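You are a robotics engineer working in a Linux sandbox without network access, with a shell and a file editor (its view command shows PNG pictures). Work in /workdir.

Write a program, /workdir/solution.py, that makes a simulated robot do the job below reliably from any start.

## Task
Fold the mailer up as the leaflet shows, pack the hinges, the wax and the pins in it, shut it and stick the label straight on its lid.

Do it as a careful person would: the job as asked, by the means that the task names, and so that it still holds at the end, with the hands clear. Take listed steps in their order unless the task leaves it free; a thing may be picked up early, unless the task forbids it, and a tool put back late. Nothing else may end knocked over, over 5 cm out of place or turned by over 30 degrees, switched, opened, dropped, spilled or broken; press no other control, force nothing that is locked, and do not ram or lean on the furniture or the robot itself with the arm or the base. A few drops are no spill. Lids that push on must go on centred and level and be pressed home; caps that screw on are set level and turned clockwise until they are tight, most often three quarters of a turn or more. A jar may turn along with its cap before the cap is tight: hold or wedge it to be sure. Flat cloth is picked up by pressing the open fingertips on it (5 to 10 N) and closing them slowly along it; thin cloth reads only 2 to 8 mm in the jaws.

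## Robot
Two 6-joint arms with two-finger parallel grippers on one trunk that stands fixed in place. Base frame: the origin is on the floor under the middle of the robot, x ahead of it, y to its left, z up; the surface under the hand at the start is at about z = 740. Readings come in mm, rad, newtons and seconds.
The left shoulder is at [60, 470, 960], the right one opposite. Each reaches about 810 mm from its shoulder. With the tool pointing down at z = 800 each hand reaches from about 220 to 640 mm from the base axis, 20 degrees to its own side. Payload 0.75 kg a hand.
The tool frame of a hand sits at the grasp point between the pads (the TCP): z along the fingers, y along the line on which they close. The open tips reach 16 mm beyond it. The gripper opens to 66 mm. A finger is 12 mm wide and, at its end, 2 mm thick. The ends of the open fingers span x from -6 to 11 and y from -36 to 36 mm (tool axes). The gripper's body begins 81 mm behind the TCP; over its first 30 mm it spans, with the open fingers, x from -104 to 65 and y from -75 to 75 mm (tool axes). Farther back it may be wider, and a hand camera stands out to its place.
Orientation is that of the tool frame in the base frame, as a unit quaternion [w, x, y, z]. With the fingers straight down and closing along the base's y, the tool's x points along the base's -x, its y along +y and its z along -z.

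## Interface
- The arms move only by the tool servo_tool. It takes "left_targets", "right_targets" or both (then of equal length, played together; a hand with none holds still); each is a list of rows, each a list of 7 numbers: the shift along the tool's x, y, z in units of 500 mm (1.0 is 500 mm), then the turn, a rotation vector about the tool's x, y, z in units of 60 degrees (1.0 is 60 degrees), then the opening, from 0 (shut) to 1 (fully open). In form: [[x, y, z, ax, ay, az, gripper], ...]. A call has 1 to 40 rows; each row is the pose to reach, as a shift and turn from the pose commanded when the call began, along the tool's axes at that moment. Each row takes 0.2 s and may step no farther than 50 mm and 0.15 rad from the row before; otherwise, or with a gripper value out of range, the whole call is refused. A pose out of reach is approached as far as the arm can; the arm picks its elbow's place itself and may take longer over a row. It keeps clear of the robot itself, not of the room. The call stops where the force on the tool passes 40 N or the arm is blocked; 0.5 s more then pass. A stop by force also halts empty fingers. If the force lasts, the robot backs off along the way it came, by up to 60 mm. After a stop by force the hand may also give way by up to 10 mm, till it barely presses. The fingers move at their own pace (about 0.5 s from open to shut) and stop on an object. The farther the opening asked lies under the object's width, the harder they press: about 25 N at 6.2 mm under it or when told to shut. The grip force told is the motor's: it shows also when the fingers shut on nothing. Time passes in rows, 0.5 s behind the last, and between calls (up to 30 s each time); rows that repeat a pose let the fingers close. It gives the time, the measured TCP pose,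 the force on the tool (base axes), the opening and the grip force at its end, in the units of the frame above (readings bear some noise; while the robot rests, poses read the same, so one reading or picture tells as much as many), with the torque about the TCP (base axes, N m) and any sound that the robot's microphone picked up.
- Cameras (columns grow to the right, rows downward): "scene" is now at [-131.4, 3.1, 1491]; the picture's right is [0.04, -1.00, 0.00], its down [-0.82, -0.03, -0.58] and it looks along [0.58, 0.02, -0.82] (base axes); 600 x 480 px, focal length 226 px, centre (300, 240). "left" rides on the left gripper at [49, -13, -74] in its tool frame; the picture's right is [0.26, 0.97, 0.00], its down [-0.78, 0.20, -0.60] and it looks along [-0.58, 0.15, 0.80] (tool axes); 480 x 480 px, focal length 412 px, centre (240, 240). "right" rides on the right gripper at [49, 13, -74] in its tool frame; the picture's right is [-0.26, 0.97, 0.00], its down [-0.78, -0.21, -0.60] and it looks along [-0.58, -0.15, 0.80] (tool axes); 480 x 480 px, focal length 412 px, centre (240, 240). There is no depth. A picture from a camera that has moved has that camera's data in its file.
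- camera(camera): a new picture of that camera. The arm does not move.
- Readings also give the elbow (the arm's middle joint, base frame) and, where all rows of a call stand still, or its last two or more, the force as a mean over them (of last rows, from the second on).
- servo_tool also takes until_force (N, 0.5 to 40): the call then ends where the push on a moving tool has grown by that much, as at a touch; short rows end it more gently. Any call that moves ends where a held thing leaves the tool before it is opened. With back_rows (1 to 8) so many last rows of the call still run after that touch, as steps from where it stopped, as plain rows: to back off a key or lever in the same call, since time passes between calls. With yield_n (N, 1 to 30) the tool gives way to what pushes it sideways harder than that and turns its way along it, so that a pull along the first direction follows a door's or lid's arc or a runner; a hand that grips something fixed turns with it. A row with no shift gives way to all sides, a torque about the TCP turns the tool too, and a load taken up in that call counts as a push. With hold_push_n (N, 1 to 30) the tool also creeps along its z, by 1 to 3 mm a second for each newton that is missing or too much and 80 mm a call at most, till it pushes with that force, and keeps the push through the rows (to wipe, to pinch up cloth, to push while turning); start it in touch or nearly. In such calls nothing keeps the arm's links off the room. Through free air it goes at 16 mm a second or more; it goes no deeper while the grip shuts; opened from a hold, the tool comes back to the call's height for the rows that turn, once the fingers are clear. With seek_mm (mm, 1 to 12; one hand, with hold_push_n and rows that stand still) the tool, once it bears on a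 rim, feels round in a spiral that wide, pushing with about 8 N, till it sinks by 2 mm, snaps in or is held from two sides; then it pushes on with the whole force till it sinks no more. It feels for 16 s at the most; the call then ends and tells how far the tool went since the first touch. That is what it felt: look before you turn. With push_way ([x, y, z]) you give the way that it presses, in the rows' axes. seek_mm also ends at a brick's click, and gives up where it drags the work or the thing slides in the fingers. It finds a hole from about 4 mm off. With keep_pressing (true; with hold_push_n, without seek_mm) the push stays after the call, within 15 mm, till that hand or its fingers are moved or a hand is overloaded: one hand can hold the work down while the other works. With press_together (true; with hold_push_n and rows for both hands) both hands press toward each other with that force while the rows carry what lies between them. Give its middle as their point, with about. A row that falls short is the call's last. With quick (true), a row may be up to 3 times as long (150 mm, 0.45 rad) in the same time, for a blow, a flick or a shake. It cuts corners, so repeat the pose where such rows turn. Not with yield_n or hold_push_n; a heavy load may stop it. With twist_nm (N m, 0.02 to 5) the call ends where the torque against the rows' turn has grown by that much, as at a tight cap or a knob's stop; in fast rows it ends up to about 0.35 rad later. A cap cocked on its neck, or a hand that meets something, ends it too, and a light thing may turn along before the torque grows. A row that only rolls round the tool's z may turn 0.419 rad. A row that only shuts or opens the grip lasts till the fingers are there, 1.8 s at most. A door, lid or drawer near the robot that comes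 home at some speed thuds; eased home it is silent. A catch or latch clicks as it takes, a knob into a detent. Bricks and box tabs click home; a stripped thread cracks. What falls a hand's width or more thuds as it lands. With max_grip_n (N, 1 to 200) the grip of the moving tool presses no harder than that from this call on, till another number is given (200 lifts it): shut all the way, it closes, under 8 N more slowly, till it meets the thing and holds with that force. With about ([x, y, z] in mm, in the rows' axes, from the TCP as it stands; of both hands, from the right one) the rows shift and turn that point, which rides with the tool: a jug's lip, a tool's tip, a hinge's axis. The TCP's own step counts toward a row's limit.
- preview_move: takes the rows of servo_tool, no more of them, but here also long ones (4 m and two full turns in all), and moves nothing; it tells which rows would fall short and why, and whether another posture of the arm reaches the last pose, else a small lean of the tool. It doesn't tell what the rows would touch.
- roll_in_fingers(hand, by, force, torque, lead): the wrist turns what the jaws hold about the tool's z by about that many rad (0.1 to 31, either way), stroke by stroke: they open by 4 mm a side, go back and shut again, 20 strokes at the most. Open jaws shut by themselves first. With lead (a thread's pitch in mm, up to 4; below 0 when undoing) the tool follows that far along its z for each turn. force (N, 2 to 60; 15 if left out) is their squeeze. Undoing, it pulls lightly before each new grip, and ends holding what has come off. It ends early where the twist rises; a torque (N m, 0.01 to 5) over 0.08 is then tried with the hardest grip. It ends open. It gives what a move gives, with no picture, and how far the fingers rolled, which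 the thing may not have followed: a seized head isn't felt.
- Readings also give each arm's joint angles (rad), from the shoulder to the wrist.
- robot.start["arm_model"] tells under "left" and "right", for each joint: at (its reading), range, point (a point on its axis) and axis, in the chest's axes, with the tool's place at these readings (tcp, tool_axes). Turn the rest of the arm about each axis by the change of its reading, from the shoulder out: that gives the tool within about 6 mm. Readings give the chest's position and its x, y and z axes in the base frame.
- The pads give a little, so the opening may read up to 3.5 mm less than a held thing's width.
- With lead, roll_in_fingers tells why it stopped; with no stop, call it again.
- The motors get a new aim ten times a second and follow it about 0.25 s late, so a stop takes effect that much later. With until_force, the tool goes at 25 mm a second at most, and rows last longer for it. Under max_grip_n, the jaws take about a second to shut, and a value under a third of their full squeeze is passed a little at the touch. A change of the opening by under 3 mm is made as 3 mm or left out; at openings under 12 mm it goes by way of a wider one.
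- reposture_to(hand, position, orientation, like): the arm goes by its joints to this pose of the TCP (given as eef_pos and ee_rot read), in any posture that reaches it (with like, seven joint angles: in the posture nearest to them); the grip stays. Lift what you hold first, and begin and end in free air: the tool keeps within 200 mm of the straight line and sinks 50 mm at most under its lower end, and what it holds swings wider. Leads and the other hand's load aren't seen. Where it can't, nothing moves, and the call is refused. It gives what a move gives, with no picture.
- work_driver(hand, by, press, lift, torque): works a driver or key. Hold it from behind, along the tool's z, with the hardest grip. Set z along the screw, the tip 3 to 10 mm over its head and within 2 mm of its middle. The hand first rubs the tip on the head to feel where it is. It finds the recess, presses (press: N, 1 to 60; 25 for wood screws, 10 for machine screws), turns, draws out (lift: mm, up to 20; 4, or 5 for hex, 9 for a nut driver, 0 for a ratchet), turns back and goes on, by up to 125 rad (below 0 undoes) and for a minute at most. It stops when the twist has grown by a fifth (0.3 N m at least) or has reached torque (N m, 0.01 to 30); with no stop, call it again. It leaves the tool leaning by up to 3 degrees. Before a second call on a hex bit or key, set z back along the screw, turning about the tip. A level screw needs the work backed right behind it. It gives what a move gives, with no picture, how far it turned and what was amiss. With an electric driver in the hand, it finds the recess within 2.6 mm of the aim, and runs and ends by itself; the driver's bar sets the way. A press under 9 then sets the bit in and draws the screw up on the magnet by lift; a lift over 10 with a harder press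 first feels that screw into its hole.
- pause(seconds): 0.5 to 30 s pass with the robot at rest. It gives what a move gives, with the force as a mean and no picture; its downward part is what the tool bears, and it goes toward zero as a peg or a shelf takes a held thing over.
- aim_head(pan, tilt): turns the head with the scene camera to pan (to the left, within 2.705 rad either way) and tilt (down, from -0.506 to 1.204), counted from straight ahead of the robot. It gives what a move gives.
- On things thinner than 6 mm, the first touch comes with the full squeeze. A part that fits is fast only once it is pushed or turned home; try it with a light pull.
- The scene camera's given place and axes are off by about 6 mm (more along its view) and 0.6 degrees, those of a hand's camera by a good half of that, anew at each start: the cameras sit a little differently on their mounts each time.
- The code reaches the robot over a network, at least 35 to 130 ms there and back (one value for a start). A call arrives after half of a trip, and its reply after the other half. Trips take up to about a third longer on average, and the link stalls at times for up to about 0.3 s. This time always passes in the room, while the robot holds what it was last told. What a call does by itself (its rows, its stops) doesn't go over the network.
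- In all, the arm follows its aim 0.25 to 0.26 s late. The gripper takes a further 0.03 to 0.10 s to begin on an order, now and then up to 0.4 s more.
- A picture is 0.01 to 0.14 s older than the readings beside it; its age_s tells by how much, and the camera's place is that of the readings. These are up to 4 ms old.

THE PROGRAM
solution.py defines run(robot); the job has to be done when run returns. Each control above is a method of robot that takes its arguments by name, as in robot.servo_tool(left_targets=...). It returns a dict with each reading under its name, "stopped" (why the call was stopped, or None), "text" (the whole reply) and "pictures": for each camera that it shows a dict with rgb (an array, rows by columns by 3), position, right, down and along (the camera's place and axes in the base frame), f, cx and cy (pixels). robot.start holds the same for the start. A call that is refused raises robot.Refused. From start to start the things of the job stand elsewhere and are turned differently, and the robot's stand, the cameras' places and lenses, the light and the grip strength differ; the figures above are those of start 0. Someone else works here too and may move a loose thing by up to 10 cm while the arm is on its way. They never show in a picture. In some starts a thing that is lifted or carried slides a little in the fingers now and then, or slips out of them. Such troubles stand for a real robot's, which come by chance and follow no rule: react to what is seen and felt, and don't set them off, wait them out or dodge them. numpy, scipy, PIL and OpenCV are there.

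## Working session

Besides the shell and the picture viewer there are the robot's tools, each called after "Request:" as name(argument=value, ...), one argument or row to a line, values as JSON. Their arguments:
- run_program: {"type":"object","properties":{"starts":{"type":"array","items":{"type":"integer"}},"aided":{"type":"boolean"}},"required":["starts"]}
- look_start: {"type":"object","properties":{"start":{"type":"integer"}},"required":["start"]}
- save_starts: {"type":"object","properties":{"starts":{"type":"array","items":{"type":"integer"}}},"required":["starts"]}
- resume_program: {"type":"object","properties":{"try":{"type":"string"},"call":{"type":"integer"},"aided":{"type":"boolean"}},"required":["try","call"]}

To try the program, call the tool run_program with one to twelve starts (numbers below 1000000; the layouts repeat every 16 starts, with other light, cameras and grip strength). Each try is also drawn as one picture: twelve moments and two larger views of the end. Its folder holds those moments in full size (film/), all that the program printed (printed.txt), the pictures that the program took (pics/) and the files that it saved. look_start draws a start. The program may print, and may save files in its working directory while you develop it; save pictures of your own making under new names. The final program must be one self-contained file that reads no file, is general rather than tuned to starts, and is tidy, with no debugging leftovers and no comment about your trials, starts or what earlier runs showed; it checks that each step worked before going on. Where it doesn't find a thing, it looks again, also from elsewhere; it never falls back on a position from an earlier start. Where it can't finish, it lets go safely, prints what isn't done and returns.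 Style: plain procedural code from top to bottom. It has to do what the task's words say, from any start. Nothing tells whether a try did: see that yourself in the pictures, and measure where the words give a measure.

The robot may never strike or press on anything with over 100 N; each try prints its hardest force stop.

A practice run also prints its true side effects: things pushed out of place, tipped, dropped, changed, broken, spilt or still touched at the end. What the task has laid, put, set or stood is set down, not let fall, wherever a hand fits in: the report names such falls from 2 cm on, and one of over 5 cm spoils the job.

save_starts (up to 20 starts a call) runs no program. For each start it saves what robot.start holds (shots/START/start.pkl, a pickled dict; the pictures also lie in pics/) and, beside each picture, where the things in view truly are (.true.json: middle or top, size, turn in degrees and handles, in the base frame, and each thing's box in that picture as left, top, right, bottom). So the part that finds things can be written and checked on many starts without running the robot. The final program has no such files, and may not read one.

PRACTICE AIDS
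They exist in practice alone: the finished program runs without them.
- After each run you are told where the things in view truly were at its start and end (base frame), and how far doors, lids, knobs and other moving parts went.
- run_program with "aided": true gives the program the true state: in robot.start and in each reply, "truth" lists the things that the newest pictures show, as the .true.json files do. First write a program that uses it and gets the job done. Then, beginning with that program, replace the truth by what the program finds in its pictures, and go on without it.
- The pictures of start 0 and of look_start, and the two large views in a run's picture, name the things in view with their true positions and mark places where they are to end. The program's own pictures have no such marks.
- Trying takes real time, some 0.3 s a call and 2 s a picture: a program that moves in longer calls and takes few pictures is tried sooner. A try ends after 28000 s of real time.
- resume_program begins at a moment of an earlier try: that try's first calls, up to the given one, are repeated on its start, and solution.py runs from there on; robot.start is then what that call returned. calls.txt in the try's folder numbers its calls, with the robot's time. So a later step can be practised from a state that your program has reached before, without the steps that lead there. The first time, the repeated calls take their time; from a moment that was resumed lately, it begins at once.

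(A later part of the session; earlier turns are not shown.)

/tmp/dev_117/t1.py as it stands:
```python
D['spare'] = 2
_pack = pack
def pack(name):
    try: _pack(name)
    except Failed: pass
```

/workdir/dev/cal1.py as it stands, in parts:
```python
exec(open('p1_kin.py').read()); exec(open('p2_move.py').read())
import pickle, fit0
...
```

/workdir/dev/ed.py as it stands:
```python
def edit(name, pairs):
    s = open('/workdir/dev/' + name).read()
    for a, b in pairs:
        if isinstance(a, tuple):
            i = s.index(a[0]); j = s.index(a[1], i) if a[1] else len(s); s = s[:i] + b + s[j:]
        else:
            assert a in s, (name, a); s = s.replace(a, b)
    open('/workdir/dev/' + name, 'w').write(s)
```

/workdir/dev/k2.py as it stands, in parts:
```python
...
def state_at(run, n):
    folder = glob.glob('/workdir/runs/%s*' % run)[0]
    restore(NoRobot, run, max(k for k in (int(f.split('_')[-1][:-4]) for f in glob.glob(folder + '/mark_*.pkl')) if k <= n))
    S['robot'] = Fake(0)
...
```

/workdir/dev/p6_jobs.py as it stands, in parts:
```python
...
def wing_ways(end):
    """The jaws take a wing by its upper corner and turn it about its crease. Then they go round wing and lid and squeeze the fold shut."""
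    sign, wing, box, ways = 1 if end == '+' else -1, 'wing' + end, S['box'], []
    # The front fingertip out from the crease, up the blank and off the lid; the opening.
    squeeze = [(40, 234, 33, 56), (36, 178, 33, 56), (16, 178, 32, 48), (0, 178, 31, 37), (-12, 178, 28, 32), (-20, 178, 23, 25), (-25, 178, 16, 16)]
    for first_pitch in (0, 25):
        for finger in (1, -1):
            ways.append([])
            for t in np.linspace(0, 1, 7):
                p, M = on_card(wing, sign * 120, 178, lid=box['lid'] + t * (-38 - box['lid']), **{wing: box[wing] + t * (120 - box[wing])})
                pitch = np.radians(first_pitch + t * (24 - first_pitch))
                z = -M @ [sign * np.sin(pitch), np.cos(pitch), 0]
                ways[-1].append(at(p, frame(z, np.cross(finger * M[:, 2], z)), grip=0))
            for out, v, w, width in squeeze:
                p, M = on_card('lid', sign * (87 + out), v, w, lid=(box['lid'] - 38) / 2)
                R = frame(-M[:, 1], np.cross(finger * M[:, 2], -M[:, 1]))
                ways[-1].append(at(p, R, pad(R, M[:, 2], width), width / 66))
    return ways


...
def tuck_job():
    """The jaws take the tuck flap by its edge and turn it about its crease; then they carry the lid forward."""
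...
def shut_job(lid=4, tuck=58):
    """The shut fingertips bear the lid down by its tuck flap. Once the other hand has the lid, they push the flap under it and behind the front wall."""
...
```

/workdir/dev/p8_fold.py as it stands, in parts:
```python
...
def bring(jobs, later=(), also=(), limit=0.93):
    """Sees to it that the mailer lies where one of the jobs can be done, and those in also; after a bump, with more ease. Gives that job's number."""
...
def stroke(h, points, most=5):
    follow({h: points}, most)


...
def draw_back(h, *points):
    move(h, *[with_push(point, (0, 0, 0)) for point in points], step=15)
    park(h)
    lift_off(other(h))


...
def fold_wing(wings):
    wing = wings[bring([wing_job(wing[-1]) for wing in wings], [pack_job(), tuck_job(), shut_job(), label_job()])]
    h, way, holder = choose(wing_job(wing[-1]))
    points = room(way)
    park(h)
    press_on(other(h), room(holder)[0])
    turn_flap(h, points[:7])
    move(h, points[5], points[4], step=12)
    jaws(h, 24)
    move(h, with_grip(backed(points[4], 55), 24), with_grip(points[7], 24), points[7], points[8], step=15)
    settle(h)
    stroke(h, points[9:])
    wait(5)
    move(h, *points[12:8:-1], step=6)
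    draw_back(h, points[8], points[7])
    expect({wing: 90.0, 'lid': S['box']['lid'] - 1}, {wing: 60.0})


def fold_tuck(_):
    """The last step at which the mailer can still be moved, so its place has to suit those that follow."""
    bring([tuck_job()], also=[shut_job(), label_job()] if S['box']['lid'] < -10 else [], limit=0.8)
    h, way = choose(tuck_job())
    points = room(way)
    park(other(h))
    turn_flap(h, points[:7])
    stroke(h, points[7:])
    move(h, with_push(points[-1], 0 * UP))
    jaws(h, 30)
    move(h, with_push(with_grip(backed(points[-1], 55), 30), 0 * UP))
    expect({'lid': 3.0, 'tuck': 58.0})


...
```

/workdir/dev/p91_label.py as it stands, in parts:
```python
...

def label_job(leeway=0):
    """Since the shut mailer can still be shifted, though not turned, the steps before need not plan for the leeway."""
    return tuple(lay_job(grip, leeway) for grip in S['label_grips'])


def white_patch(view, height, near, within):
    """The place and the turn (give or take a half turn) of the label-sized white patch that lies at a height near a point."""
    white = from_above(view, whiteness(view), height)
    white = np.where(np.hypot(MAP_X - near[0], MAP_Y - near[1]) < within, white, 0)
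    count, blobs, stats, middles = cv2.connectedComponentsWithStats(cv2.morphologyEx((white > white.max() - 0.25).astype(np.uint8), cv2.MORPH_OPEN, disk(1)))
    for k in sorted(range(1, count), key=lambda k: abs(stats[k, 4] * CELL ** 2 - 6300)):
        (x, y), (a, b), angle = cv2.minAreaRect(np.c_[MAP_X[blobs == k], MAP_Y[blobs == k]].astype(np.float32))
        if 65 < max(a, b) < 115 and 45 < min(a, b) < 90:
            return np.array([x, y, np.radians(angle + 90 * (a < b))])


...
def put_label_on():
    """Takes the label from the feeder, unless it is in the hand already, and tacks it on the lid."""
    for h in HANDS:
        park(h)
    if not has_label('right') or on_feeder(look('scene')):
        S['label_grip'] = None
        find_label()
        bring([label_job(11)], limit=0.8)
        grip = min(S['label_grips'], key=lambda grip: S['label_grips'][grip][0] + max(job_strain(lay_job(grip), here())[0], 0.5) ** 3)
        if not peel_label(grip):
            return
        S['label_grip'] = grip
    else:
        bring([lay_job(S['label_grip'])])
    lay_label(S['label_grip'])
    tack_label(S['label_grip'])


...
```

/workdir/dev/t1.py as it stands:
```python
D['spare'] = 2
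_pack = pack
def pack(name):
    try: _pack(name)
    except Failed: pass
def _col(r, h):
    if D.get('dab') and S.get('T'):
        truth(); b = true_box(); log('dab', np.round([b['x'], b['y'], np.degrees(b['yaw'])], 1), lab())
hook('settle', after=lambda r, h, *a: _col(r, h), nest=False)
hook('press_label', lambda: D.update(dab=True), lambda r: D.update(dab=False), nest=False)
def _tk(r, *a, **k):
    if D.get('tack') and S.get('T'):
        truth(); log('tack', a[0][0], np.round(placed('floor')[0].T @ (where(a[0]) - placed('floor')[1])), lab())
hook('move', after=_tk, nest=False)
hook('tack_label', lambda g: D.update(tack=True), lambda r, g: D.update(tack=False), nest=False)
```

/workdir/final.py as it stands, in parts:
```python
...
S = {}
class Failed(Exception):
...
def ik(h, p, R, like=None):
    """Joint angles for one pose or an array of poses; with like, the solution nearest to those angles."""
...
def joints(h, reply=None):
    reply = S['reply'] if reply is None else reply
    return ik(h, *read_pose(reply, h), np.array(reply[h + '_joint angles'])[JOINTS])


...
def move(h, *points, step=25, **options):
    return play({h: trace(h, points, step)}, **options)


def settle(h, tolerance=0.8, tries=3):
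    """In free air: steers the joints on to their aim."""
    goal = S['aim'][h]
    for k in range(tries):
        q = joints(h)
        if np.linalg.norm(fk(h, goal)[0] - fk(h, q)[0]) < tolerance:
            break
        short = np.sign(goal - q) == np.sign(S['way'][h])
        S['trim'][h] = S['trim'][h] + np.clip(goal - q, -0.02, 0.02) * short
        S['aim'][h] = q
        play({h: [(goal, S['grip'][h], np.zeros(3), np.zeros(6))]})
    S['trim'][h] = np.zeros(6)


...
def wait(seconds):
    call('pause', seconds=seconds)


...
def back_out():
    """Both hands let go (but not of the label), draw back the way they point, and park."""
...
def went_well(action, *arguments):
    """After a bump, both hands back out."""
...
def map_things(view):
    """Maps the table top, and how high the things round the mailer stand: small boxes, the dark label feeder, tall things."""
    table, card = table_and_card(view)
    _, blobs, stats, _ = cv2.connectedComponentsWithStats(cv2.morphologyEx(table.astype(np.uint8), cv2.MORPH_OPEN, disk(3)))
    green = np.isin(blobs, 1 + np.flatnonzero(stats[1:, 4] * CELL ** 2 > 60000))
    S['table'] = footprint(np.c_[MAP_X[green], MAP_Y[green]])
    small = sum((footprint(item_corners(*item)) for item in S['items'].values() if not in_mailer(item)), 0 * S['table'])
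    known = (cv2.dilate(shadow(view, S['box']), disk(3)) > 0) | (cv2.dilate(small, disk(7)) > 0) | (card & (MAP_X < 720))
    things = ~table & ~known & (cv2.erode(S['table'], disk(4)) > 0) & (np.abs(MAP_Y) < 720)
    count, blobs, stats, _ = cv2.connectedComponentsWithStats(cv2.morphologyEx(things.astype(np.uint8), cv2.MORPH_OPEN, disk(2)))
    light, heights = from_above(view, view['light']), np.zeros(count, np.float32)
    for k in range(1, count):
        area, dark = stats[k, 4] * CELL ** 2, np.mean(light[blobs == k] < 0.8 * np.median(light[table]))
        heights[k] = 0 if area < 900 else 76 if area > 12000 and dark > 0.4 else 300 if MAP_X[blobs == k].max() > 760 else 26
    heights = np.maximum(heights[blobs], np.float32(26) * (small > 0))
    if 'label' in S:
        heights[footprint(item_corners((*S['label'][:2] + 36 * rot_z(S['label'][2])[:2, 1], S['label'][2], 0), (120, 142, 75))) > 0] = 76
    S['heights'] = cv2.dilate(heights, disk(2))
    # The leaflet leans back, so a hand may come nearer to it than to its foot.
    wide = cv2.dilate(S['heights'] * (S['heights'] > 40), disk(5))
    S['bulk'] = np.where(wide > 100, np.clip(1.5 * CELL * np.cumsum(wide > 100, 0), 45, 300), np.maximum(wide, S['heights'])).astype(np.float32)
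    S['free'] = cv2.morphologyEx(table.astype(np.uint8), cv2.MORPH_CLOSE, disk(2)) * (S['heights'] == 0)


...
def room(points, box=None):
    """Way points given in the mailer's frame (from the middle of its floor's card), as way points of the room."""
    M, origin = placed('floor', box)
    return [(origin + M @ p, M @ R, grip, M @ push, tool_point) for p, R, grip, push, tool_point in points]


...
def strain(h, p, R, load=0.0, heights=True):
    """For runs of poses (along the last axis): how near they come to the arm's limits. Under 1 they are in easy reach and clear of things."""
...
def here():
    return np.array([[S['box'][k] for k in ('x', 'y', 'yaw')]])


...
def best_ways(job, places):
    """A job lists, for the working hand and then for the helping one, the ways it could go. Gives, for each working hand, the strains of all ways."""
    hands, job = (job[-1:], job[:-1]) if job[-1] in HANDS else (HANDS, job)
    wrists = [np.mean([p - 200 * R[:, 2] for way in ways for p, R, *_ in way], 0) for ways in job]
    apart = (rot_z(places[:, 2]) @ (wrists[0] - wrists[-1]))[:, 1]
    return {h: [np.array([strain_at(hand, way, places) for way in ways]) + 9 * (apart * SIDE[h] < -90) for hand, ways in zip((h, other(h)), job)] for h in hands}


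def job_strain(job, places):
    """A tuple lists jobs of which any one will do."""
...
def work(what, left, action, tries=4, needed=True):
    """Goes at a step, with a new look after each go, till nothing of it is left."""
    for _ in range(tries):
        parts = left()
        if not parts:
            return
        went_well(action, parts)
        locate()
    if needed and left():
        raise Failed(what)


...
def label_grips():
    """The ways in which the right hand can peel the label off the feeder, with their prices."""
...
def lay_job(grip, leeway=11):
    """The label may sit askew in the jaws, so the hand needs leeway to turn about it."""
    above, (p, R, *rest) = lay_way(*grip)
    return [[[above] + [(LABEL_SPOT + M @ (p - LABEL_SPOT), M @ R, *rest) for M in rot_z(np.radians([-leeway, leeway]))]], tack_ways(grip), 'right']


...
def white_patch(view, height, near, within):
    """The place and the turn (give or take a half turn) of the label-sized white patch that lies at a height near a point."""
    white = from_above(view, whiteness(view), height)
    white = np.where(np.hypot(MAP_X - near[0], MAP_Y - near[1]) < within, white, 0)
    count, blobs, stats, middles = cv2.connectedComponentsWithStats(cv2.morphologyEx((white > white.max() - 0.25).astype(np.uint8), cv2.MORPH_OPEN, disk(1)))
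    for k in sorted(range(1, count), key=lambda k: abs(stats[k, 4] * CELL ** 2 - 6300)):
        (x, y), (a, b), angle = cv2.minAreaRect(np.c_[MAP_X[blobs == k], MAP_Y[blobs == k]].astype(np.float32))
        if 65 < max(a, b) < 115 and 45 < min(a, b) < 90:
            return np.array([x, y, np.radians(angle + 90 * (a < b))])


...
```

```bash
cd /workdir; cat dev/k2.py | head -30; grep -E " label \[" runs/126_*/log.txt | cut -c1-140; cat > /tmp/a1.py <<'E'
exec(open('/workdir/dev/k2.py').read().split("if __name__")[0])
state_at('126_start117', 1409)
print(S['label']*[1,1,57.3], S['label_grips'])
print(here())
for g in S['label_grips']:
    print(g, [job_strain(lay_job(g,l), here())[0].round(2) for l in (0,5,11)], [p.min().round(2) for p in best_ways(lay_job(g,11), here())['right']])
state_at('126_start117', 1553)
print(here())
S['label']=np.array([415.9,-258.2,np.radians(-105.7)]); S['label_grips']=label_grips()
for g in S['label_grips']:
    print(g, S['label_grips'][g], [job_strain(lay_job(g,l), here())[0].round(2) for l in (0,5,11)], [p.min().round(2) for p in best_ways(lay_job(g,11), here())['right']])
E
python /tmp/a1.py
```

```text
import sys
exec(open('/workdir/dev/off.py').read())
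np.set_printoptions(precision=2, suppress=True)
def state_at(run, n):
    folder = glob.glob('/workdir/runs/%s*' % run)[0]
    restore(NoRobot, run, max(k for k in (int(f.split('_')[-1][:-4]) for f in glob.glob(folder + '/mark_*.pkl')) if k <= n))
    S['robot'] = Fake(0)
def holds_here():
    return [(k[0], ''.join(h[0] for h in hs), round(float(s[0]), 2)) for k, hs, s in slide_holds(here()) if s[0] < 1.3]
if __name__ == '__main__':
  tiles = []
  for run, n in (('117_start32', 190), ('117_start42', 187), ('117_start40', 447), ('117_start36', 760), ('117_start38', 861)):
    state_at(run, n); print(run, here(), {k: round(v) for k, v in S['box'].items() if abs(v) > 2 and k in PANELS}); print('  ', holds_here())
    im = np.dstack([S['heights'].clip(0, 100) * 2.5, S['bulk'].clip(0, 100) * 2.5, S['table'] * 120]).astype(np.uint8).copy(); draw(im, S['box'], (255, 255, 255)); tiles.append(im[::-1, ::-1])
    if run[-2:] in ('36', '38'): print('  roll', job_strain(roll_job('+'), GRID[::1, ::2, ::2].reshape(-1, 3)).min())
  montage(tiles, 3)
runs/126_start111/log.txt: 194  label [ 357.4 -246.1  -95.7] (array([-4.6, -1.1]), np.float64(-0.7)) 2
runs/126_start111/log.txt:1387   label [ 357.1 -246.2  -95.6] (array([-4.9, -1.2]), np.float64(-0.6)) 2
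runs/126_start113/log.txt: 167  label [ 475.6 -253.   -87.1] (array([4.6, 4. ]), np.float64(0.9)) 8
runs/126_start113/log.txt:1203   label [ 475.3 -252.9  -87.2] (array([4.3, 4.1]), np.float64(0.8)) 8
runs/126_start114/log.txt: 207  label [ 490.7 -283.4  -54.8] (array([-2.3,  0.6]), np.float64(0.2)) 8
runs/126_start114/log.txt:1386   label [ 490.9 -283.5  -54.9] (array([-2.1,  0.5]), np.float64(0.1)) 8
runs/126_start115/log.txt: 145  label [ 378.5 -282.1  -61.3] (array([-0.5, -3.1]), np.float64(-0.3)) 8
runs/126_start115/log.txt:1343   label [ 378.5 -281.8  -61.4] (array([-0.5, -2.8]), np.float64(-0.3)) 8
runs/126_start116/log.txt: 180  label [ 386.  -234.1 -112.9] (array([-6. , -2.1]), np.float64(0.1)) 7
runs/126_start116/log.txt:1613   label [ 386.  -234.1 -113. ] (array([-6. , -2.1]), np.float64(-0.0)) 7
runs/126_start117/log.txt: 116  label [ 415.9 -258.4 -105.6] (array([-8.1, -0.4]), np.float64(0.4)) 6
runs/126_start117/log.txt:1557   label [ 415.9 -258.2 -105.7] (array([-8.1, -0.2]), np.float64(0.3)) 6
runs/126_start118/log.txt: 237  label [ 391.9 -212.5 -122. ] (array([-3.1,  0.5]), np.float64(0.0)) 6
runs/126_start118/log.txt:1550   label [ 391.8 -212.9 -122. ] (array([-3.2,  0.1]), np.float64(0.0)) 6
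runs/126_start121/log.txt: 132  label [ 395.8 -207.6  -73.4] (array([-4.2,  2.4]), np.float64(0.6)) 9
runs/126_start121/log.txt:1492   label [ 396.  -207.6  -73.4] (array([-4. ,  2.4]), np.float64(0.6)) 9
runs/126_start122/log.txt: 142  label [ 419.7 -238.2  -54.5] (array([ 0.7, -0.2]), np.float64(0.5)) 11
runs/126_start123/log.txt: 154  label [ 286.7 -237.3  -71.8] (array([-0.3, -2.3]), np.float64(0.2)) 1
runs/126_start123/log.txt:1463   label [ 286.4 -237.2  -71.8] (array([-0.6, -2.2]), np.float64(0.2)) 1
runs/126_start124/log.txt: 201  label [ 460.8 -218.6 -117.3] (array([-3.2,  1.4]), np.float64(0.7)) 5
runs/126_start124/log.txt:1431   label [ 460.9 -218.8 -117.4] (array([-3.1,  1.2]), np.float64(0.6)) 5
runs/126_start125/log.txt: 163  label [ 343.7 -249.9  -77.4] (array([2.7, 2.1]), np.float64(0.6)) 2
runs/126_start125/log.txt:1466   label [ 343.7 -249.9  -77.5] (array([2.7, 2.1]), np.float64(0.5)) 2
[ 415.89 -258.4  -105.63] {(-120, 90, -35): (np.float64(1.0520980660785946), 28, 110), (-120, 90, 35): (0.74, 28, 110), (-105, 90, -35): (0.6900000000000001, 28, 110), (-105, 90, 35): (0.6900000000000001, 28, 110), (-90, 90, -35): (0.64, 28, 110), (-90, 90, 35): (0.64, 28, 110)}
[[409.96  46.48   2.87]]
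(-120, 90, -35) [np.float64(14.5), np.float64(14.57), np.float64(14.63)] [np.float64(14.63), np.float64(9.17)]
(-120, 90, 35) [np.float64(14.11), np.float64(14.12), np.float64(14.1)] [np.float64(14.1), np.float64(9.66)]
(-105, 90, -35) [np.float64(14.34), np.float64(14.35), np.float64(14.35)] [np.float64(14.35), np.float64(9.4)]
(-105, 90, 35) [np.float64(14.03), np.float64(14.06), np.float64(14.07)] [np.float64(14.07), np.float64(9.39)]
(-90, 90, -35) [np.float64(14.15), np.float64(14.17), np.float64(14.17)] [np.float64(14.17), np.float64(9.8)]
(-90, 90, 35) [np.float64(13.9), np.float64(13.99), np.float64(14.08)] [np.float64(14.08), np.float64(9.79)]
[[417.78  10.36   0.74]]
(-120, 90, -35) (np.float64(1.0544102921995768), 28, 110) [np.float64(0.1), np.float64(0.2), np.float64(9.0)] [np.float64(9.0), np.float64(0.08)]
(-120, 90, 35) (0.74, 28, 110) [np.float64(0.73), np.float64(0.89), np.float64(1.23)] [np.float64(1.23), np.float64(0.73)]
(-105, 90, -35) (0.6900000000000001, 28, 110) [np.float64(9.0), np.float64(9.0), np.float64(9.0)] [np.float64(9.0), np.float64(0.14)]
(-105, 90, 35) (0.6900000000000001, 28, 110) [np.float64(1.6), np.float64(2.38), np.float64(2.36)] [np.float64(2.36), np.float64(0.4)]
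(-90, 90, -35) (0.64, 28, 110) [np.float64(9.0), np.float64(1.93), np.float64(2.35)] [np.float64(2.35), np.float64(0.09)]
(-90, 90, 35) (0.64, 28, 110) [np.float64(2.33), np.float64(2.55), np.float64(2.87)] [np.float64(2.87), np.float64(0.1)]
```

```bash
cd /workdir/dev; mkdir -p bak126; cp p*.py bak126/; cat > /tmp/e1.py <<'E'
from ed import edit
edit('p6_jobs.py', [
("""Then they go round wing and lid and squeeze the fold shut.\"\"\"""", """Then they go round wing and lid and squeeze the fold shut.
    They leave along the crease, since a finger that went back over the wing's edge could drag it open again.\"\"\""""),
("""(-20, 178, 23, 25), (-25, 178, 16, 16)]
""", """(-20, 178, 23, 25), (-25, 178, 16, 16)]
    release = [(-21, 178, 26, 29), (-12, 178, 38, 44), (-6, 180, 46, 54), (-2, 228, 44, 56)]
"""),
("for out, v, w, width in squeeze:", "for out, v, w, width in squeeze + release:")])
edit('p8_fold.py', [
("""    stroke(h, points[9:])
    wait(5)
    move(h, *points[12:8:-1], step=6)
    draw_back(h, points[8], points[7])
""", """    stroke(h, points[9:14])
    wait(5)
    move(h, *points[14:], step=6)
    draw_back(h, points[7])
"""),
("""    bring([tuck_job()], also=[shut_job(), label_job()] if S['box']['lid'] < -10 else [], limit=0.8)
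""", """    bring([tuck_job()], [label_job(11)], [shut_job(), label_job()] if S['box']['lid'] < -10 else [], limit=0.8)
""")])
edit('p91_label.py', [
("""def label_job(leeway=0):
    \"\"\"Since the shut mailer can still be shifted, though not turned, the steps before need not plan for the leeway.\"\"\"
    return tuple(lay_job(grip, leeway) for grip in S['label_grips'])
""", """def label_job(leeway=0):
    return tuple(lay_job(grip, leeway) for grip in S['label_grips'])


def bring_for_label(grips):
    \"\"\"Shifts the mailer to where the label can be laid with as much leeway as can be had, and gives the best of the grips there.\"\"\"
    for leeway in (11, 5, 0):
        jobs = {grip: lay_job(grip, leeway) for grip in grips}
        try:
            bring([tuple(jobs.values())], limit=0.8)
        except Failed:
            continue
        return min(grips, key=lambda grip: S['label_grips'][grip][0] + max(job_strain(jobs[grip], here())[0], 0.5) ** 3)
    raise Failed('the lid is out of reach for the label')
"""),
("""        bring([label_job(11)], limit=0.8)
        grip = min(S['label_grips'], key=lambda grip: S['label_grips'][grip][0] + max(job_strain(lay_job(grip), here())[0], 0.5) ** 3)
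""", """        grip = bring_for_label(S['label_grips'])
"""),
("""        bring([lay_job(S['label_grip'])])
""", """        bring_for_label([S['label_grip']])
""")])
E
PYTHONPATH=. python /tmp/e1.py; cat p7_look.py p90_pack.py; cat mk.sh pn.py
```

```text
def viewpoints(h, targets, distances, lowest):
    """Reachable poses of a hand, clear of everything, from which its camera looks at one of the targets; with their joint angles."""
    draw, (offset, axes) = S['dice'].uniform, S['mount'][h]
    R = np.array([lean(draw(-180, 180), draw(48, 90), draw(-180, 180)) for _ in range(2500)])
    along = R @ axes[:, 2]
    p = np.array(targets)[S['dice'].integers(len(targets), size=len(R))] - along * draw(*distances, (len(R), 1)) - R @ offset
    body = p[:, None] + np.vstack([BODY, TIP]) @ R.swapaxes(1, 2)
    clear = cKDTree(card_points()).query(body)[0].min(1) > 70
    good = clear & (along[:, 2] < -np.sin(np.radians(lowest))) & (strain(h, p[:, None], R[:, None]) < 0.75) & (body[..., 2].min(1) > TABLE + 95) & (p[:, 1] * SIDE[h] > -170)
    return p[good], R[good], ik(h, p[good], R[good])


def look_from(h, p, R):
    travel(h, at(p, R, np.zeros(3), 1))
    return look(h)


def look_down(h, target, distance):
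    """A picture of a point from as nearly straight above as the hand can get."""
    offset, axes = S['mount'][h]
    ways = [(frame(lean(azimuth, elevation, 0)[:, 2], rot_z(np.radians(spin))[:, 0]) @ axes.T, (90 - elevation) / 40)
            for spin in range(0, 360, 20) for azimuth, elevation in [(0, 90)] + [(a, e) for e in (78, 66, 54) for a in range(0, 360, 45)]]
    R = np.array([R for R, _ in ways])
    p = target - distance * R @ axes[:, 2] - R @ offset
    near = cKDTree(rims(S['box'])[0]).query(p[:, None] + np.vstack([BODY, TIP + [0, 35, 0], TIP - [0, 35, 0]]) @ R.swapaxes(1, 2))[0].min(1) < 40
    strains = strain(h, p[:, None], R[:, None]) + 9 * near
    k = np.argmin(np.where(strains < 0.95, np.maximum(strains, 0.5) + [price for _, price in ways] + 0.05 * np.abs(ik(h, p, R) - S['aim'][h]).max(1), 99 + strains))
    return look_from(h, p[k], R[k]) if strains[k] < 0.95 else look(h)


def find_in_scene(turns, within):
    """With both hands out of the way, finds the mailer roughly in the scene camera's picture and maps what stands round it."""
    for h in HANDS:
        park(h)
    view, box = look('scene'), S['box']
    _, box['x'], box['y'], box['yaw'] = spot_mailer(view, box['yaw'] + np.radians(np.arange(-turns, turns + 1, 4)), within)
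    new_place()
    add_fit(fit_view(view, box, (4, 3, 2)), 30, 0.3)
    map_things(view)
    return view


def add_fit(fit, count, share):
    """Corrects the mailer's place by a fitted view, if enough of the outline was found in it."""
    if fit is None or fit['good'] < count or fit['share'] < share:
        return False
    S['places'][-1]['fits'].append(fit)
    adjust(False)
    return True


def blank_views(h):
    return viewpoints(h, [spot('floor', u, v) for u in (-60, 0, 60) for v in (-20, 50, 120)], (230, 300), 48)


def calibrate(h, count=14):
    """Looks at the flat blank from many postures, and learns from that where the hand and its camera really are."""
    for _ in range(3):
        find_in_scene(180, 400)
        cal, (p, R, q) = dict(S['cal']), blank_views(h)
        if len(p) < count:
            break
        weighted, chosen, known = q * [2, 2, 2, 1.2, 1.5, 0.6], [int(np.argmin(R[:, 2] @ S['mount'][h][1][:, 2]))], 0
        while len(chosen) < count:
            chosen.append(int(np.linalg.norm(weighted[:, None] - weighted[chosen], axis=-1).min(1).argmax()))
        k = chosen[0]
        while chosen:
            k = min(chosen, key=lambda i: np.abs(q[i] - q[k]).max())
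            chosen.remove(k)
            view = look_from(h, p[k], R[k])
            box = S['box'] if known > 2 else dict(S['box'], **dict(zip(('x', 'y', 'yaw'), spot_mailer(view, S['box']['yaw'] + np.radians(np.arange(-12, 13, 3)))[1:])))
            fit = fit_view(view, box, (25, 15, 8, 4, 3, 3))
            if fit and fit['good'] > 55 and fit['share'] > 0.55:
                S['places'][-1]['fits'].append(fit)
                known += 1
                if known in (1, 2, 4, 7):
                    adjust(True)
        misfit, place = adjust(True), S['places'][-1]
        before = here()[0]
        find_in_scene(180, 400)
        if known > count / 2 and misfit < 1 and np.linalg.norm((here()[0] - before)[:2]) < 10 and abs(wrap(here()[0, 2] - before[2])) < 0.05:
            S['trained'].append(h)
            return
        place['fits'], S['cal'] = [], cal
    raise Failed('the %s hand cannot get a good look at the mailer' % h)


def expect(likely, *others):
    """Notes the angles that a step should leave some panels at, and what else may come of it."""
    S['box'].update(likely)
    S['outcomes'] = list(others)


def telling_views(h, p, R, q):
    """Pictures from two or three poses that together show most of the panels, above all of those that were worked on, as they should be and as they were."""
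    box, view, (offset, axes) = S['box'], lens(h), S['mount'][h]
    gains = np.array([np.r_[insight(camera, box), insight(camera, dict(box, **S['seen']))] for camera in (dict(view, eye=eye, axes=M) for eye, M in zip(p + R @ offset, R @ axes))])
    changed = np.array([box[panel] != S['seen'][panel] for panel in PANELS])
    wanted = np.r_[[panel not in locked(box) for panel in PANELS] + 4 * changed, 2 * changed]
    known, views, price = 0 * wanted, [], np.zeros(len(p))
    while len(views) < 3:
        worth = (3 / (known + 3) - 3 / (known + gains + 3)) @ wanted - price - 0.25 * np.abs(q - S['aim'][h]).max(1)
        if len(views) == 2 and worth.max() < 0.5:
            break
        k = worth.argmax()
        views.append(look_from(h, p[k], R[k]))
        known, price = known + gains[k], price + np.maximum(1 - np.linalg.norm(p + R @ offset - views[-1]['eye'], axis=1) / 200, 0)
    return views


def look_over():
    """Finds the mailer's place and the angles of its panels by a hand's camera. If it has strayed far, it looks at it anew there; if it fails, it searches more widely."""
    turns = 40
    for _ in range(6):
        box, points, before = S['box'], rims(S['box'])[0], here()[0]
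        middles = [(points[RIM_OWNER == panel].mean(0) + points.mean(0)) / 2 for panel in PANELS if box[panel] != S['seen'][panel]]
        choices = {hand: viewpoints(hand, [spot('floor', 0, 15), points.mean(0)] + middles, (290, 400), 50) for hand in S['trained'] if not has_label(hand)}
        h = max(choices, key=lambda hand: len(choices[hand][0]))
        park(other(h))
        guesses = [dict(box, **angles) for angles in [{}] + S['outcomes'] + [S['seen']]]
        if not len(choices[h][0]) or not make_out(telling_views(h, *(values[:120] for values in choices[h])), guesses):
            find_in_scene(turns, 250)
            turns = 180
        elif gap(here()[0], before) > 3:
            S['outcomes'].append({panel: box[panel] for panel in PANELS})
        else:
            S['seen'], S['outcomes'] = {panel: S['box'][panel] for panel in PANELS}, []
            return
    raise Failed('the mailer cannot be seen well enough')


def locate():
    if not any(went_well(look_over) for _ in range(3)):
        raise Failed('a hand keeps bumping into something')


def insist(action, *arguments):
    """Goes at a thing anew after a bump."""
    for _ in range(3):
        if went_well(action, *arguments):
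            return
        if S['trained']:
            locate()
    raise Failed('a hand keeps bumping into something')


SLOTS = {'wax': 0, 'hinges': -45, 'pins': 46}


def item_searches(name):
    """Where to look for a small box: where it was last, where the scene camera shows its colour, in the mailer, then all over."""
    if name in S['items']:
        yield S['items'][name][0][:2]
    for h in HANDS:
        park(h)
    yield from item_spots(look('scene'), name)
    yield here()[0, :2]
    yield from (np.array([x, y]) for y in (430, 580, 280, 130) for x in (320, 450, 580))


def find_item(name):
    """Finds a small box by the left hand's camera from straight above it."""
    park('right')
    for target in item_searches(name):
        for _ in range(3):
            item, miss = item_in(look_down('left', np.r_[target, TABLE + 20], 260), name)
            if item is None:
                break
            if miss < 3.2 + 3 * in_mailer(item) and np.linalg.norm(item[0][:2] - target) < 45:
                S['items'][name] = item
                return item
            target = item[0][:2]
    raise Failed('the %s cannot be found' % name)


def grasp_at(place, size, R):
    """The fingertips round a small box, with the tool turned by R in the box's own frame."""
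    return at([*place[:2], TABLE + place[3] + size[2] - 12], rot_z(place[2]) @ R, grip=(size[1] + 18) / 66)


def ease(*points):
    return max(strain('left', np.array([p, p + 70 * UP]), np.array([R, R]), heights=False) for p, R, *_ in points)


def low_over(size):
    """A rule for travel that carries a small box no higher than the things on the way ask for."""
    heights, points = S['heights'].copy(), rims(S['box'])[0]
    column, row = np.round(cells(points)).astype(int).T
    np.maximum.at(heights, (row, column), points[:, 2] - TABLE)
    heights = cv2.dilate(np.maximum(heights, 26), disk(10))
    parts = np.vstack([BODY, [(x, y, 30 + size[2] - 26) for x in (-40, 0, 40) for y in (-20, 20)]])
    return lambda p, R: (TABLE + 16 + height_at(p + parts @ R.T, heights) - (p + parts @ R.T)[:, 2]).max()


def lowest_stops(size, grasp, target):
    """Stops on the way to a slot that keep a small box low, and their price: it goes round the raised lid, not over it, and comes in over the front wall."""
    u, v, _ = placed('floor')[0].T
    slot, lift = in_box_frame(target[0] + target[1] @ TIP)[0], low_over(size)
    starts = [grasp, shifted(grasp, 40 * UP + 110 * unit((shoulder('left') - grasp[0]) * [1, 1, 0]))]
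    fronts = [shifted(target, 68 * UP - back * v) for back in (120, 90, 60, 0)]
    corners = [shifted(target, (side - slot) * u + along * v + 40 * UP) for side in (-230, -170, 170, 230) for along in (-120, -50, 20, 90)]
    points, last = starts + corners + fronts, len(starts + corners)

    @lru_cache(None)
    def price(a, b):
        p, R, _ = crossing('left', points[a], points[b], lift)
        return (np.maximum(p[:, 2] - target[0][2], 45) ** 3).sum() * (1 + 99 * (strain('left', p, R, heights=False) > 1))

    ways = [first + corner + [front] for first in ([0], [0, 1]) for corner in [[]] + [[k] for k in range(2, last)] for front in range(last, len(points))]
    total, way = min((sum(map(price, way, way[1:])), way) for way in ways)
    return total, [points[k] for k in way[1:]]


def shift_item(name, item, grasp, stops, target):
    """Takes a small box by some stops to a way point, and tells whether it set it down there. Where it has been moved or is lost, the hand just rises."""
    h, size = 'left', item[1]

    def held():
        return abs(S['reply'][h + '_gripper_width'] - size[1]) < 6

    travel(h, shifted(grasp, 45 * UP))
    settle(h)
    view, top = look(h), item_corners(*item)[:4]
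    inside = project(view, np.vstack([top.mean(0), 0.6 * top.mean(0) + 0.4 * top]))
    if np.nanmean(sample(item_mask(view, name, 50).astype(np.float32), inside)) < 0.7:
        return False
    move(h, grasp, step=10)
    settle(h)
    jaws(h, 0, 18)
    for stop in stops:
        if held():
            travel(h, with_grip(stop, 0), lift=low_over(size))
    for height, step in ((stops[-1][0][2] - target[0][2], 20), (28, 9), (0, 7)):
        settle(h)
        if held():
            move(h, with_grip(shifted(target, height * UP), 0), step=step)
    set_down, S['items'][name] = held(), (np.r_[where(h)[:2], item[0][2] + np.arctan2(*(aimed(h)[1] @ grasp[1].T)[1::-1, 0]), 0], size)
    jaws(h, size[1] + 5)
    move(h, at(where(h) + 75 * UP, aimed(h)[1]), step=10)
    return set_down


def draw_nearer(item):
    """Presses the fingertips on a small box that cannot be taken where it lies, and drags it toward the middle of the hand's reach."""
    top = item_corners(*item)[:4].mean(0)
    x, y, _ = shoulder('left') - top
    R = lean(np.degrees(np.arctan2(y, x)), np.interp(np.hypot(x, y), (400, 620), (85, 52)), 180)
    drag({'left': [at(top + k * np.sign(np.hypot(x, y) - 400) * unit([x, y, 0]), R, np.array([6.0, 0, 16]), 0) for k in range(0, 91, 15)]})


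def set_aside(name, item):
    """Sets a small box down on a free spot at the left, if there is one."""
    for h in HANDS:
        park(h)
    map_things(look('scene'))
    reach, (place, size) = np.hypot(MAP_X - 60, MAP_Y - 470), item
    free = (cv2.erode(S['free'] * S['table'], disk(15)) > 0) & (reach > 270) & (reach < 520) & (MAP_Y > 480)
    if free.any():
        k = np.where(free, np.minimum(MAP_Y, 640) - 0.4 * np.abs(MAP_X - 400), -np.inf).argmax()
        turns = [(rot_z(half) @ turn([0, 1, 0], pitch) @ DOWN, abs(pitch) / 100) for half in (0, np.pi) for pitch in (0, -15, 15, -30, 30)]
        R, _ = min(turns, key=lambda option: max(ease(grasp_at(place, size, option[0])), 0.5) + option[1])
        targets = [(grasp_at((MAP_X.flat[k], MAP_Y.flat[k], yaw, 0), size, R), abs(np.sin(yaw)) / 2) for yaw in np.radians(range(0, 360, 15))]
        target, _ = min(targets, key=lambda option: max(ease(option[0]), 0.6) + option[1] + 9 * (ease(option[0]) > 0.95))
        if ease(grasp_at(place, size, R), target) < 1:
            shift_item(name, item, grasp_at(place, size, R), [shifted(target, 40 * UP)], target)
        elif not in_mailer(item):
            draw_nearer(item)


def clear_table():
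    """Sets the small boxes that lie near the blank farther left, so that it has room to turn."""
    for name in ITEMS:
        find_item(name)
    for name in sorted(ITEMS, key=lambda name: -S['items'][name][0][1]):
        for _ in range(3):
            if S['items'][name][0][1] < 470:
                set_aside(name, S['items'][name])
                find_item(name)


def slot_ways(name, size):
    """A small box in the jaws, set down across the mailer's floor."""
    return [[at([SLOTS[name], 2, size[2] - 10], lean(-90, elevation, roll), grip=0)] for elevation, roll in ((90, 0), (80, 0), (70, 0), (70, 180))]


def pack_job():
    """The left hand reaches all slots, and the air before the front wall."""
    return [[sum(ways, [shifted(ways[0][0], [0, -120, 70])]) for ways in zip(*[slot_ways(name, ITEMS[name]) for name in SLOTS])], 'left']


def packed(name):
    corners = in_box_frame(item_corners(*S['items'][name]))
    return abs(corners[:, 0].mean() - SLOTS[name]) < 10 and np.abs(corners[:, 1]).max() < 55


def pack(name):
    """Puts a small box into its slot, and looks whether it lies there. One that has slipped from the fingers is taken up again."""
    set_down = False
    for tries in range(8):
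        place, size = item = find_item(name)
        if packed(name) and (set_down or tries > 5):
            return
        if tries:
            locate()
        bring([pack_job()], [tuck_job(), shut_job(), label_job()])
        pairs = [(grasp_at(place, size, rot_z(half) @ way[0][1]), room(way)[0]) for way in slot_ways(name, size) for half in (-np.pi / 2, np.pi / 2)]
        pairs = [pair for pair in pairs if ease(*pair) < 0.85] or [min(pairs, key=lambda pair: ease(*pair))]
        plans = [(ease(*pair), [shifted(pair[1], 30 * UP)]) if in_mailer(item) else lowest_stops(size, *pair) for pair in pairs]
        (grasp, target), (_, stops) = min(zip(pairs, plans), key=lambda option: option[1][0] * (1 + max(ease(*option[0]), 0.5)))
        try:
            park('right')
            set_down = shift_item(name, item, grasp, stops, target) if ease(grasp) < 1 else set_aside(name, item)
        except (Bumped, S['robot'].Refused):
            set_down = False
            back_out()
    raise Failed('the %s could not be packed' % name)
cd /workdir/dev; for f in p1_kin p2_move p3_model p40_see p45_shape p5_plan p6_jobs p7_look p8_fold p90_pack p91_label p99_run; do python - $f <<'P'
import sys; print(open(sys.argv[1] + '.py').read().strip('\n') + '\n\n')
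P
done | sed -e :a -e '/^\n*$/{$d;N;ba' -e '}' > ../final.py
if [ "$1" = final ]; then cp ../final.py ../solution.py; else cat ../final.py dbg.py ${1:-t1.py} > ../solution.py; fi
import sys, re, glob
for r in sorted(glob.glob('/workdir/runs/' + sys.argv[1])):
    L = [re.sub(' +', ' ', l.strip()) for l in open(r + '/log.txt')]
    out = []
    for i, l in enumerate(L):
        if 'PINCH_UP' in l:
            flaps = re.findall(r"'(.*?)'", l); by = stop = res = ''
            for m in L[i + 1:]:
                if ' by ' in m: by = m.split(' by ')[1].replace('left ', 'L').replace('right ', 'R'); n = m.split()[0]
                if by and ' ! ' in m: stop += ' !' + str(int(m.split()[0]) - int(n)) + re.sub(r'.*(row \d+).*?( \d+ N|left the tool|short by).*', r' \1\2', m)
                if by and ('seen' in m or 'UNSEEN' in m):
                    res = ' '.join(re.findall(r'\b(?:%s)[:?]-?\d+' % '|'.join({'tuck': 'tuck', 'front': 'front', 'inner-': 'i-', 'inner+': r'i\+'}[f] for f in flaps), m)); break
            out.append('%s@%s %s%s => %s' % ('/'.join(flaps), n, by, stop, res or 'FLAT'))
    print(r.split('/')[-1][4:], ' | '.join(out))
```

```bash
cd /workdir/dev; cat > /tmp/e2.py <<'E'
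from ed import edit
edit('p8_fold.py', [("""            return
        went_well(action, parts)
""", """            return
        print('Next step: %s (%s)' % (action.__name__.replace('_', ' '), ', '.join(parts)))
        went_well(action, parts)
""")])
edit('p2_move.py', [("""    except (Bumped, S['robot'].Refused):
        back_out()
        return False
""", """    except (Bumped, S['robot'].Refused) as reason:
        print('Backing out:', reason)
        back_out()
        return False
""")])
E
PYTHONPATH=. python /tmp/e2.py; sh mk.sh final; cd ..; cat > /tmp/un.py <<'E'
import ast,collections,builtins
src=open('/workdir/final.py').read(); t=ast.parse(src)
loads=collections.Counter(n.id for n in ast.walk(t) if isinstance(n,ast.Name) and isinstance(n.ctx,ast.Load))
defs=set()
for n in t.body:
    if isinstance(n,(ast.FunctionDef,ast.ClassDef)): defs.add(n.name)
    elif isinstance(n,(ast.Import,ast.ImportFrom)): defs|={(a.asname or a.name).split('.')[0] for a in n.names}
    else: defs|={m.id for m in ast.walk(n) if isinstance(m,ast.Name) and isinstance(m.ctx,ast.Store)}
print('unused top',[d for d in defs if not loads[d]])
for f in t.body:
    if isinstance(f,ast.FunctionDef):
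        st={m.id for m in ast.walk(f) if isinstance(m,ast.Name) and isinstance(m.ctx,ast.Store)}|{m.arg for m in ast.walk(f) if isinstance(m,ast.arg)}|{m.name for m in ast.walk(f) if isinstance(m,(ast.FunctionDef,ast.ExceptHandler)) and m is not f}
        ld={m.id for m in ast.walk(f) if isinstance(m,ast.Name) and isinstance(m.ctx,ast.Load)}
        u=[x for x in st-ld if x and x!='_']; k=[x for x in ld-st-defs if not hasattr(builtins,x)]
        if u or k: print(f.name,'unused',u,'unknown',k)
print(len(src.split('\n')),'lines',max(map(len,src.split('\n'))))
E
python /tmp/un.py; (python dev/sim.py 1 2>&1 | tail -4 | cut -c1-200) & (python dev/sim.py 5 2>&1 | tail -4| cut -c1-200); wait; cat dev/p1_kin.py | head -40
```

```text
unused top ['run']
settle unused ['k'] unknown []
white_patch unused ['middles'] unknown []
2350 lines 195
Next step: roll side (+)
Next step: fold wing (wing-, wing+)
Next step: fold wing (wing-)
1 50s 14 (317,170,-66) p>(380,-30,23) v530 pinL4 bacL6 j~(380,90,165) j>(380,90,-165) pinL4 froL7 j>(320,0,-90) pinR8 j~(350,15,-83) j>(410,45,-75) pinL7 earL8 j~(395,15,15) j>(395,15,75) earL2 earL8 
Next step: roll side (+)
Next step: fold wing (wing-, wing+)
Next step: fold wing (wing-)
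5 81s 18 (440,143,-162) p~(440,105,165) p~(440,30,53) p>(440,-15,30) pinL4 bacL6 j~(395,105,-83) p>(395,105,-120) pinL4 froL7 j>(365,45,-98) pinR6 j>(410,45,-75) pinL6 earL8 j~(395,15,15) j>(395,15,75
from functools import lru_cache

import numpy as np
import cv2
from scipy.ndimage import map_coordinates, uniform_filter
from scipy.optimize import least_squares
from scipy.spatial import cKDTree
from scipy.spatial.transform import Rotation as Rot

HANDS = ('left', 'right')
SIDE = {'left': 1, 'right': -1}
TABLE = 740.0
UP = np.array([0.0, 0.0, 1.0])
DOWN = np.diag([-1.0, 1.0, -1.0])
JOINTS = [0, 1, 3, 4, 5, 6]
STIFFNESS = np.array([50.0, 265.0, 227.0, 14.0, 40.0, 10.0])
LAG = np.radians([0.14, 0.75, 0.44, 0.18, 0.18, 0.16])
TIP = np.array([2.0, 0.0, 16.0])
BODY = np.array([(x, y, z) for xs, ys, zs in (((-18, 25), (-76, 76), (-100, -76)), ((62,), (-25, 25), (-92, -74)), ((-108,), (-28, 0, 28), (-138, -98)), ((-25, 29), (-58, 58), (-48,)))
                 for x in xs for y in ys for z in zs], float)
S = {}


class Failed(Exception):
    pass


class Bumped(Exception):
    pass


def unit(v):
    v = np.asarray(v, float)
    return v / np.linalg.norm(v)


def expm(v):
    return cv2.Rodrigues(np.asarray(v, float))[0]
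```

```bash
cd /workdir/dev; cat > /tmp/e3.py <<'E'
from ed import edit
edit('p2_move.py', [("    for k in range(tries):\n        q = joints(h)", "    for _ in range(tries):\n        q = joints(h)")])
edit('p91_label.py', [("count, blobs, stats, middles = cv2", "count, blobs, stats, _ = cv2")])
E
PYTHONPATH=. python /tmp/e3.py; sh mk.sh final; cd ..; cat dev/sim.py | head -60 | cut -c1-220; python dev/sim.py 1 2>&1 | tail -1 | cut -c150-700; cmp final.py solution.py
```

```text
import sys, time, pickle, json, glob, gzip, os
exec(open('/workdir/final.py').read())
exec(open('/workdir/dev/off.py').read().replace("exec(open('/workdir/solution.py').read())", ''))
np.set_printoptions(precision=0, suppress=True)
real_map, real_look, rc, rp = map_things, look, choose, plan_slide
for seed in map(int, sys.argv[1:] or range(16)):
    n = seed % 16; t0 = time.time(); map_things, look = real_map, real_look; rng = np.random.default_rng(seed)
    fake_heights(n); T = S['T']; H = S['heights']
    S['heights'] = H * ((H > 40) | (MAP_Y > 470)); S['bulk'] = np.maximum(S['heights'], cv2.dilate(S['heights'] * (S['heights'] > 40), disk(5)))
    S['label'] = np.r_[T['label']['centre'][:2], np.radians(T['label']['yaw'])]
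    folders = sorted(f for f in glob.glob('/workdir/runs/1[1-9]*_start*') if int(f.split('start')[-1]) % 16 == n and int(f.split('/')[-1][:3]) >= 117 and os.path.exists(f + '/log.txt') and 'PINCH_UP' in open(f + '/log.tx
    if folders:
        k = int(next(l for l in open(folders[0] + '/log.txt') if 'PINCH_UP' in l).split()[0])
        _, s, m = pickle.load(gzip.open(folders[0] + '/mark_%d.pkl' % k, 'rb'))
        S.update({k: v.astype(np.float32 if k in ('heights', 'bulk') else np.uint8) for k, v in m.items()}); S['items'] = s['items']
        if seed >= 16 or 1: S['cal'] = s['cal']
    if seed >= 16:
        for _ in range(500):
            S['box'].update(x=rng.uniform(290, 470), y=rng.uniform(-10, 215), yaw=rng.uniform(-np.pi, np.pi))
            if crowding(here())[0] == 0: break
    out = ['(%.0f,%.0f,%.0f)' % tuple(here()[0] * [1, 1, 57.3])]; S['trained'] = ['left']
    def nop(*a, **k): return True
    for f in 'park look map_things move travel settle wait press_on lift_off stroke follow together find_item peel_label lay_label back_out evidence'.split(): globals()[f] = nop
    def locate(*a):
        x = rng.normal(size=3) * ((7, 7, 0.05) if sys._getframe(1).f_code.co_name == 'slide' else (3, 3, 0.015))
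        for k, d in zip(('x', 'y', 'yaw'), x): S['box'][k] += d
    S['reply'] = dict(S['reply'], left_gripper_force=9, right_gripper_force=9)
    def lid_still_up(*a): return 0
    def jaws(*a): S['clicks'] += 2; return 0
    def where(h, point=TIP): return S['last'][h][0] + S['last'][h][1] @ point
    def move(h, *points, **k): S.setdefault('last', {})[h] = points[-1]; return True
    def aimed(h): return S['last'][h][:2]
    def choose(job):
        r = rc(job); out.append('%s%s%.0f' % (sys._getframe(1 + (sys._getframe(1).f_code.co_name == 'take_up')).f_code.co_name.replace('fold_', '')[:3], r[0][0].upper(), 10 * job_strain(job, here())[0])); return r
    def plan_slide(path, f):
        r = rp(path, f)
        if not r: out.append('NOHOLD'); return r
        n = len(next(iter(r[2].values()))); worst = slide_holds(path[:n])[r[0]][2].max()
        out.append('%s%s%s(%.0f,%.0f,%.0f)' % (r[1][0], '!' * int(worst > 0.99) + '!' * int(worst > 1.08), '>' if n == len(path) else '~', *(path[n - 1] * [1, 1, 57.3]))); return r
    try:
        nv = len(blank_views('right')[0]); label = S.pop('label')
        if nv < 100: bring([middle_job()], [[pinch_ways('tuck')], back_job()]); out.append('v%d' % len(blank_views('right')[0]))
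        S['trained'].append('right'); S['label'] = label; S['label_grips'] = label_grips()
        fold_back(0); S['box'].update({'tuck': 20., 'back ear-': -14., 'back ear+': -14., 'back': 83., 'lid': -32.}); locate(); fold_front(0); locate(); lift_flaps('inner-', 'inner+')
        work('ear', lambda: under(65, 'back ear-', 'front ear-', 'back ear+', 'front ear+'), fold_ear, 10)
        work('roll', unrolled, roll_side, 7)
        work('wing', lambda: under(79, 'wing-', 'wing+'), fold_wing, 6)
        bring([pack_job()], [tuck_job(), shut_job(), label_job()]); out.append('pack')
        S['items'] = {k: (np.r_[spot('floor', SLOTS[k], 0)[:2], S['box']['yaw'] + np.pi / 2, 0], ITEMS[k]) for k in ITEMS}
        fold_tuck(0); locate(); tuck_in(0); locate(); press_lid(); locate(); bring([label_job(11)], limit=0.8); out.append('lab%.0f' % (10 * job_strain(label_job(11), here())[0])); press_label()
    except Failed as e: out.append('FAILED %s' % e)
    print(seed, '%.0fs' % (time.time() - t0), sum('(' in o for o in out) - 1, ' '.join(out), flush=True)
inL7 earL8 j~(395,15,15) j>(395,15,75) earL2 earL8 j~(380,-45,-143) j>(380,-60,-105) earL4 squR0 rolL9 j>(380,-105,83) rolL6 j>(365,-15,-135) winR5 j>(350,45,-53) winL5 pack tucL5 tucR8 preL0 f>(380,75,-53) lab7 preL3
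```

```bash
cd /workdir; sh dev/mk.sh t1.py; cat > /tmp/a2.py <<'E'
exec(open('/workdir/dev/k2.py').read().split("if __name__")[0])
state_at('126_start117', 1553)
def nop(*a,**k): return True
park=look=map_things=nop
def slide(path, hold, f):
    n=len(next(iter(hold[2].values()))); print('slide',hold[1],path[n-1]); S['box'].update(zip(('x','y','yaw'),path[n-1])); return n==len(path)
print(bring_for_label(S['label_grips']), here())
g=(-120,90,-35)
way=room(lay_job(g,11)[0][0])
for p,R,*_ in way: print(np.degrees(ik('right',p[None],R[None])), strain('right',p[None][None],R[None][None]))
E
python /tmp/a2.py; sh dev/mk.sh final; cmp final.py solution.py
```

```text
route 2 [410.   15.   37.5]
no hold
(-120, 90, -35) [[417.78  10.36   0.74]]
[[ 33.21  45.07  89.35  91.73  60.64 127.57]] [0.07]
[[ 36.6   46.86  98.23 110.72  53.54 113.05]] [0.34]
[[ 31.23  57.27  73.64  81.56  70.37 130.8 ]] [9.]
```

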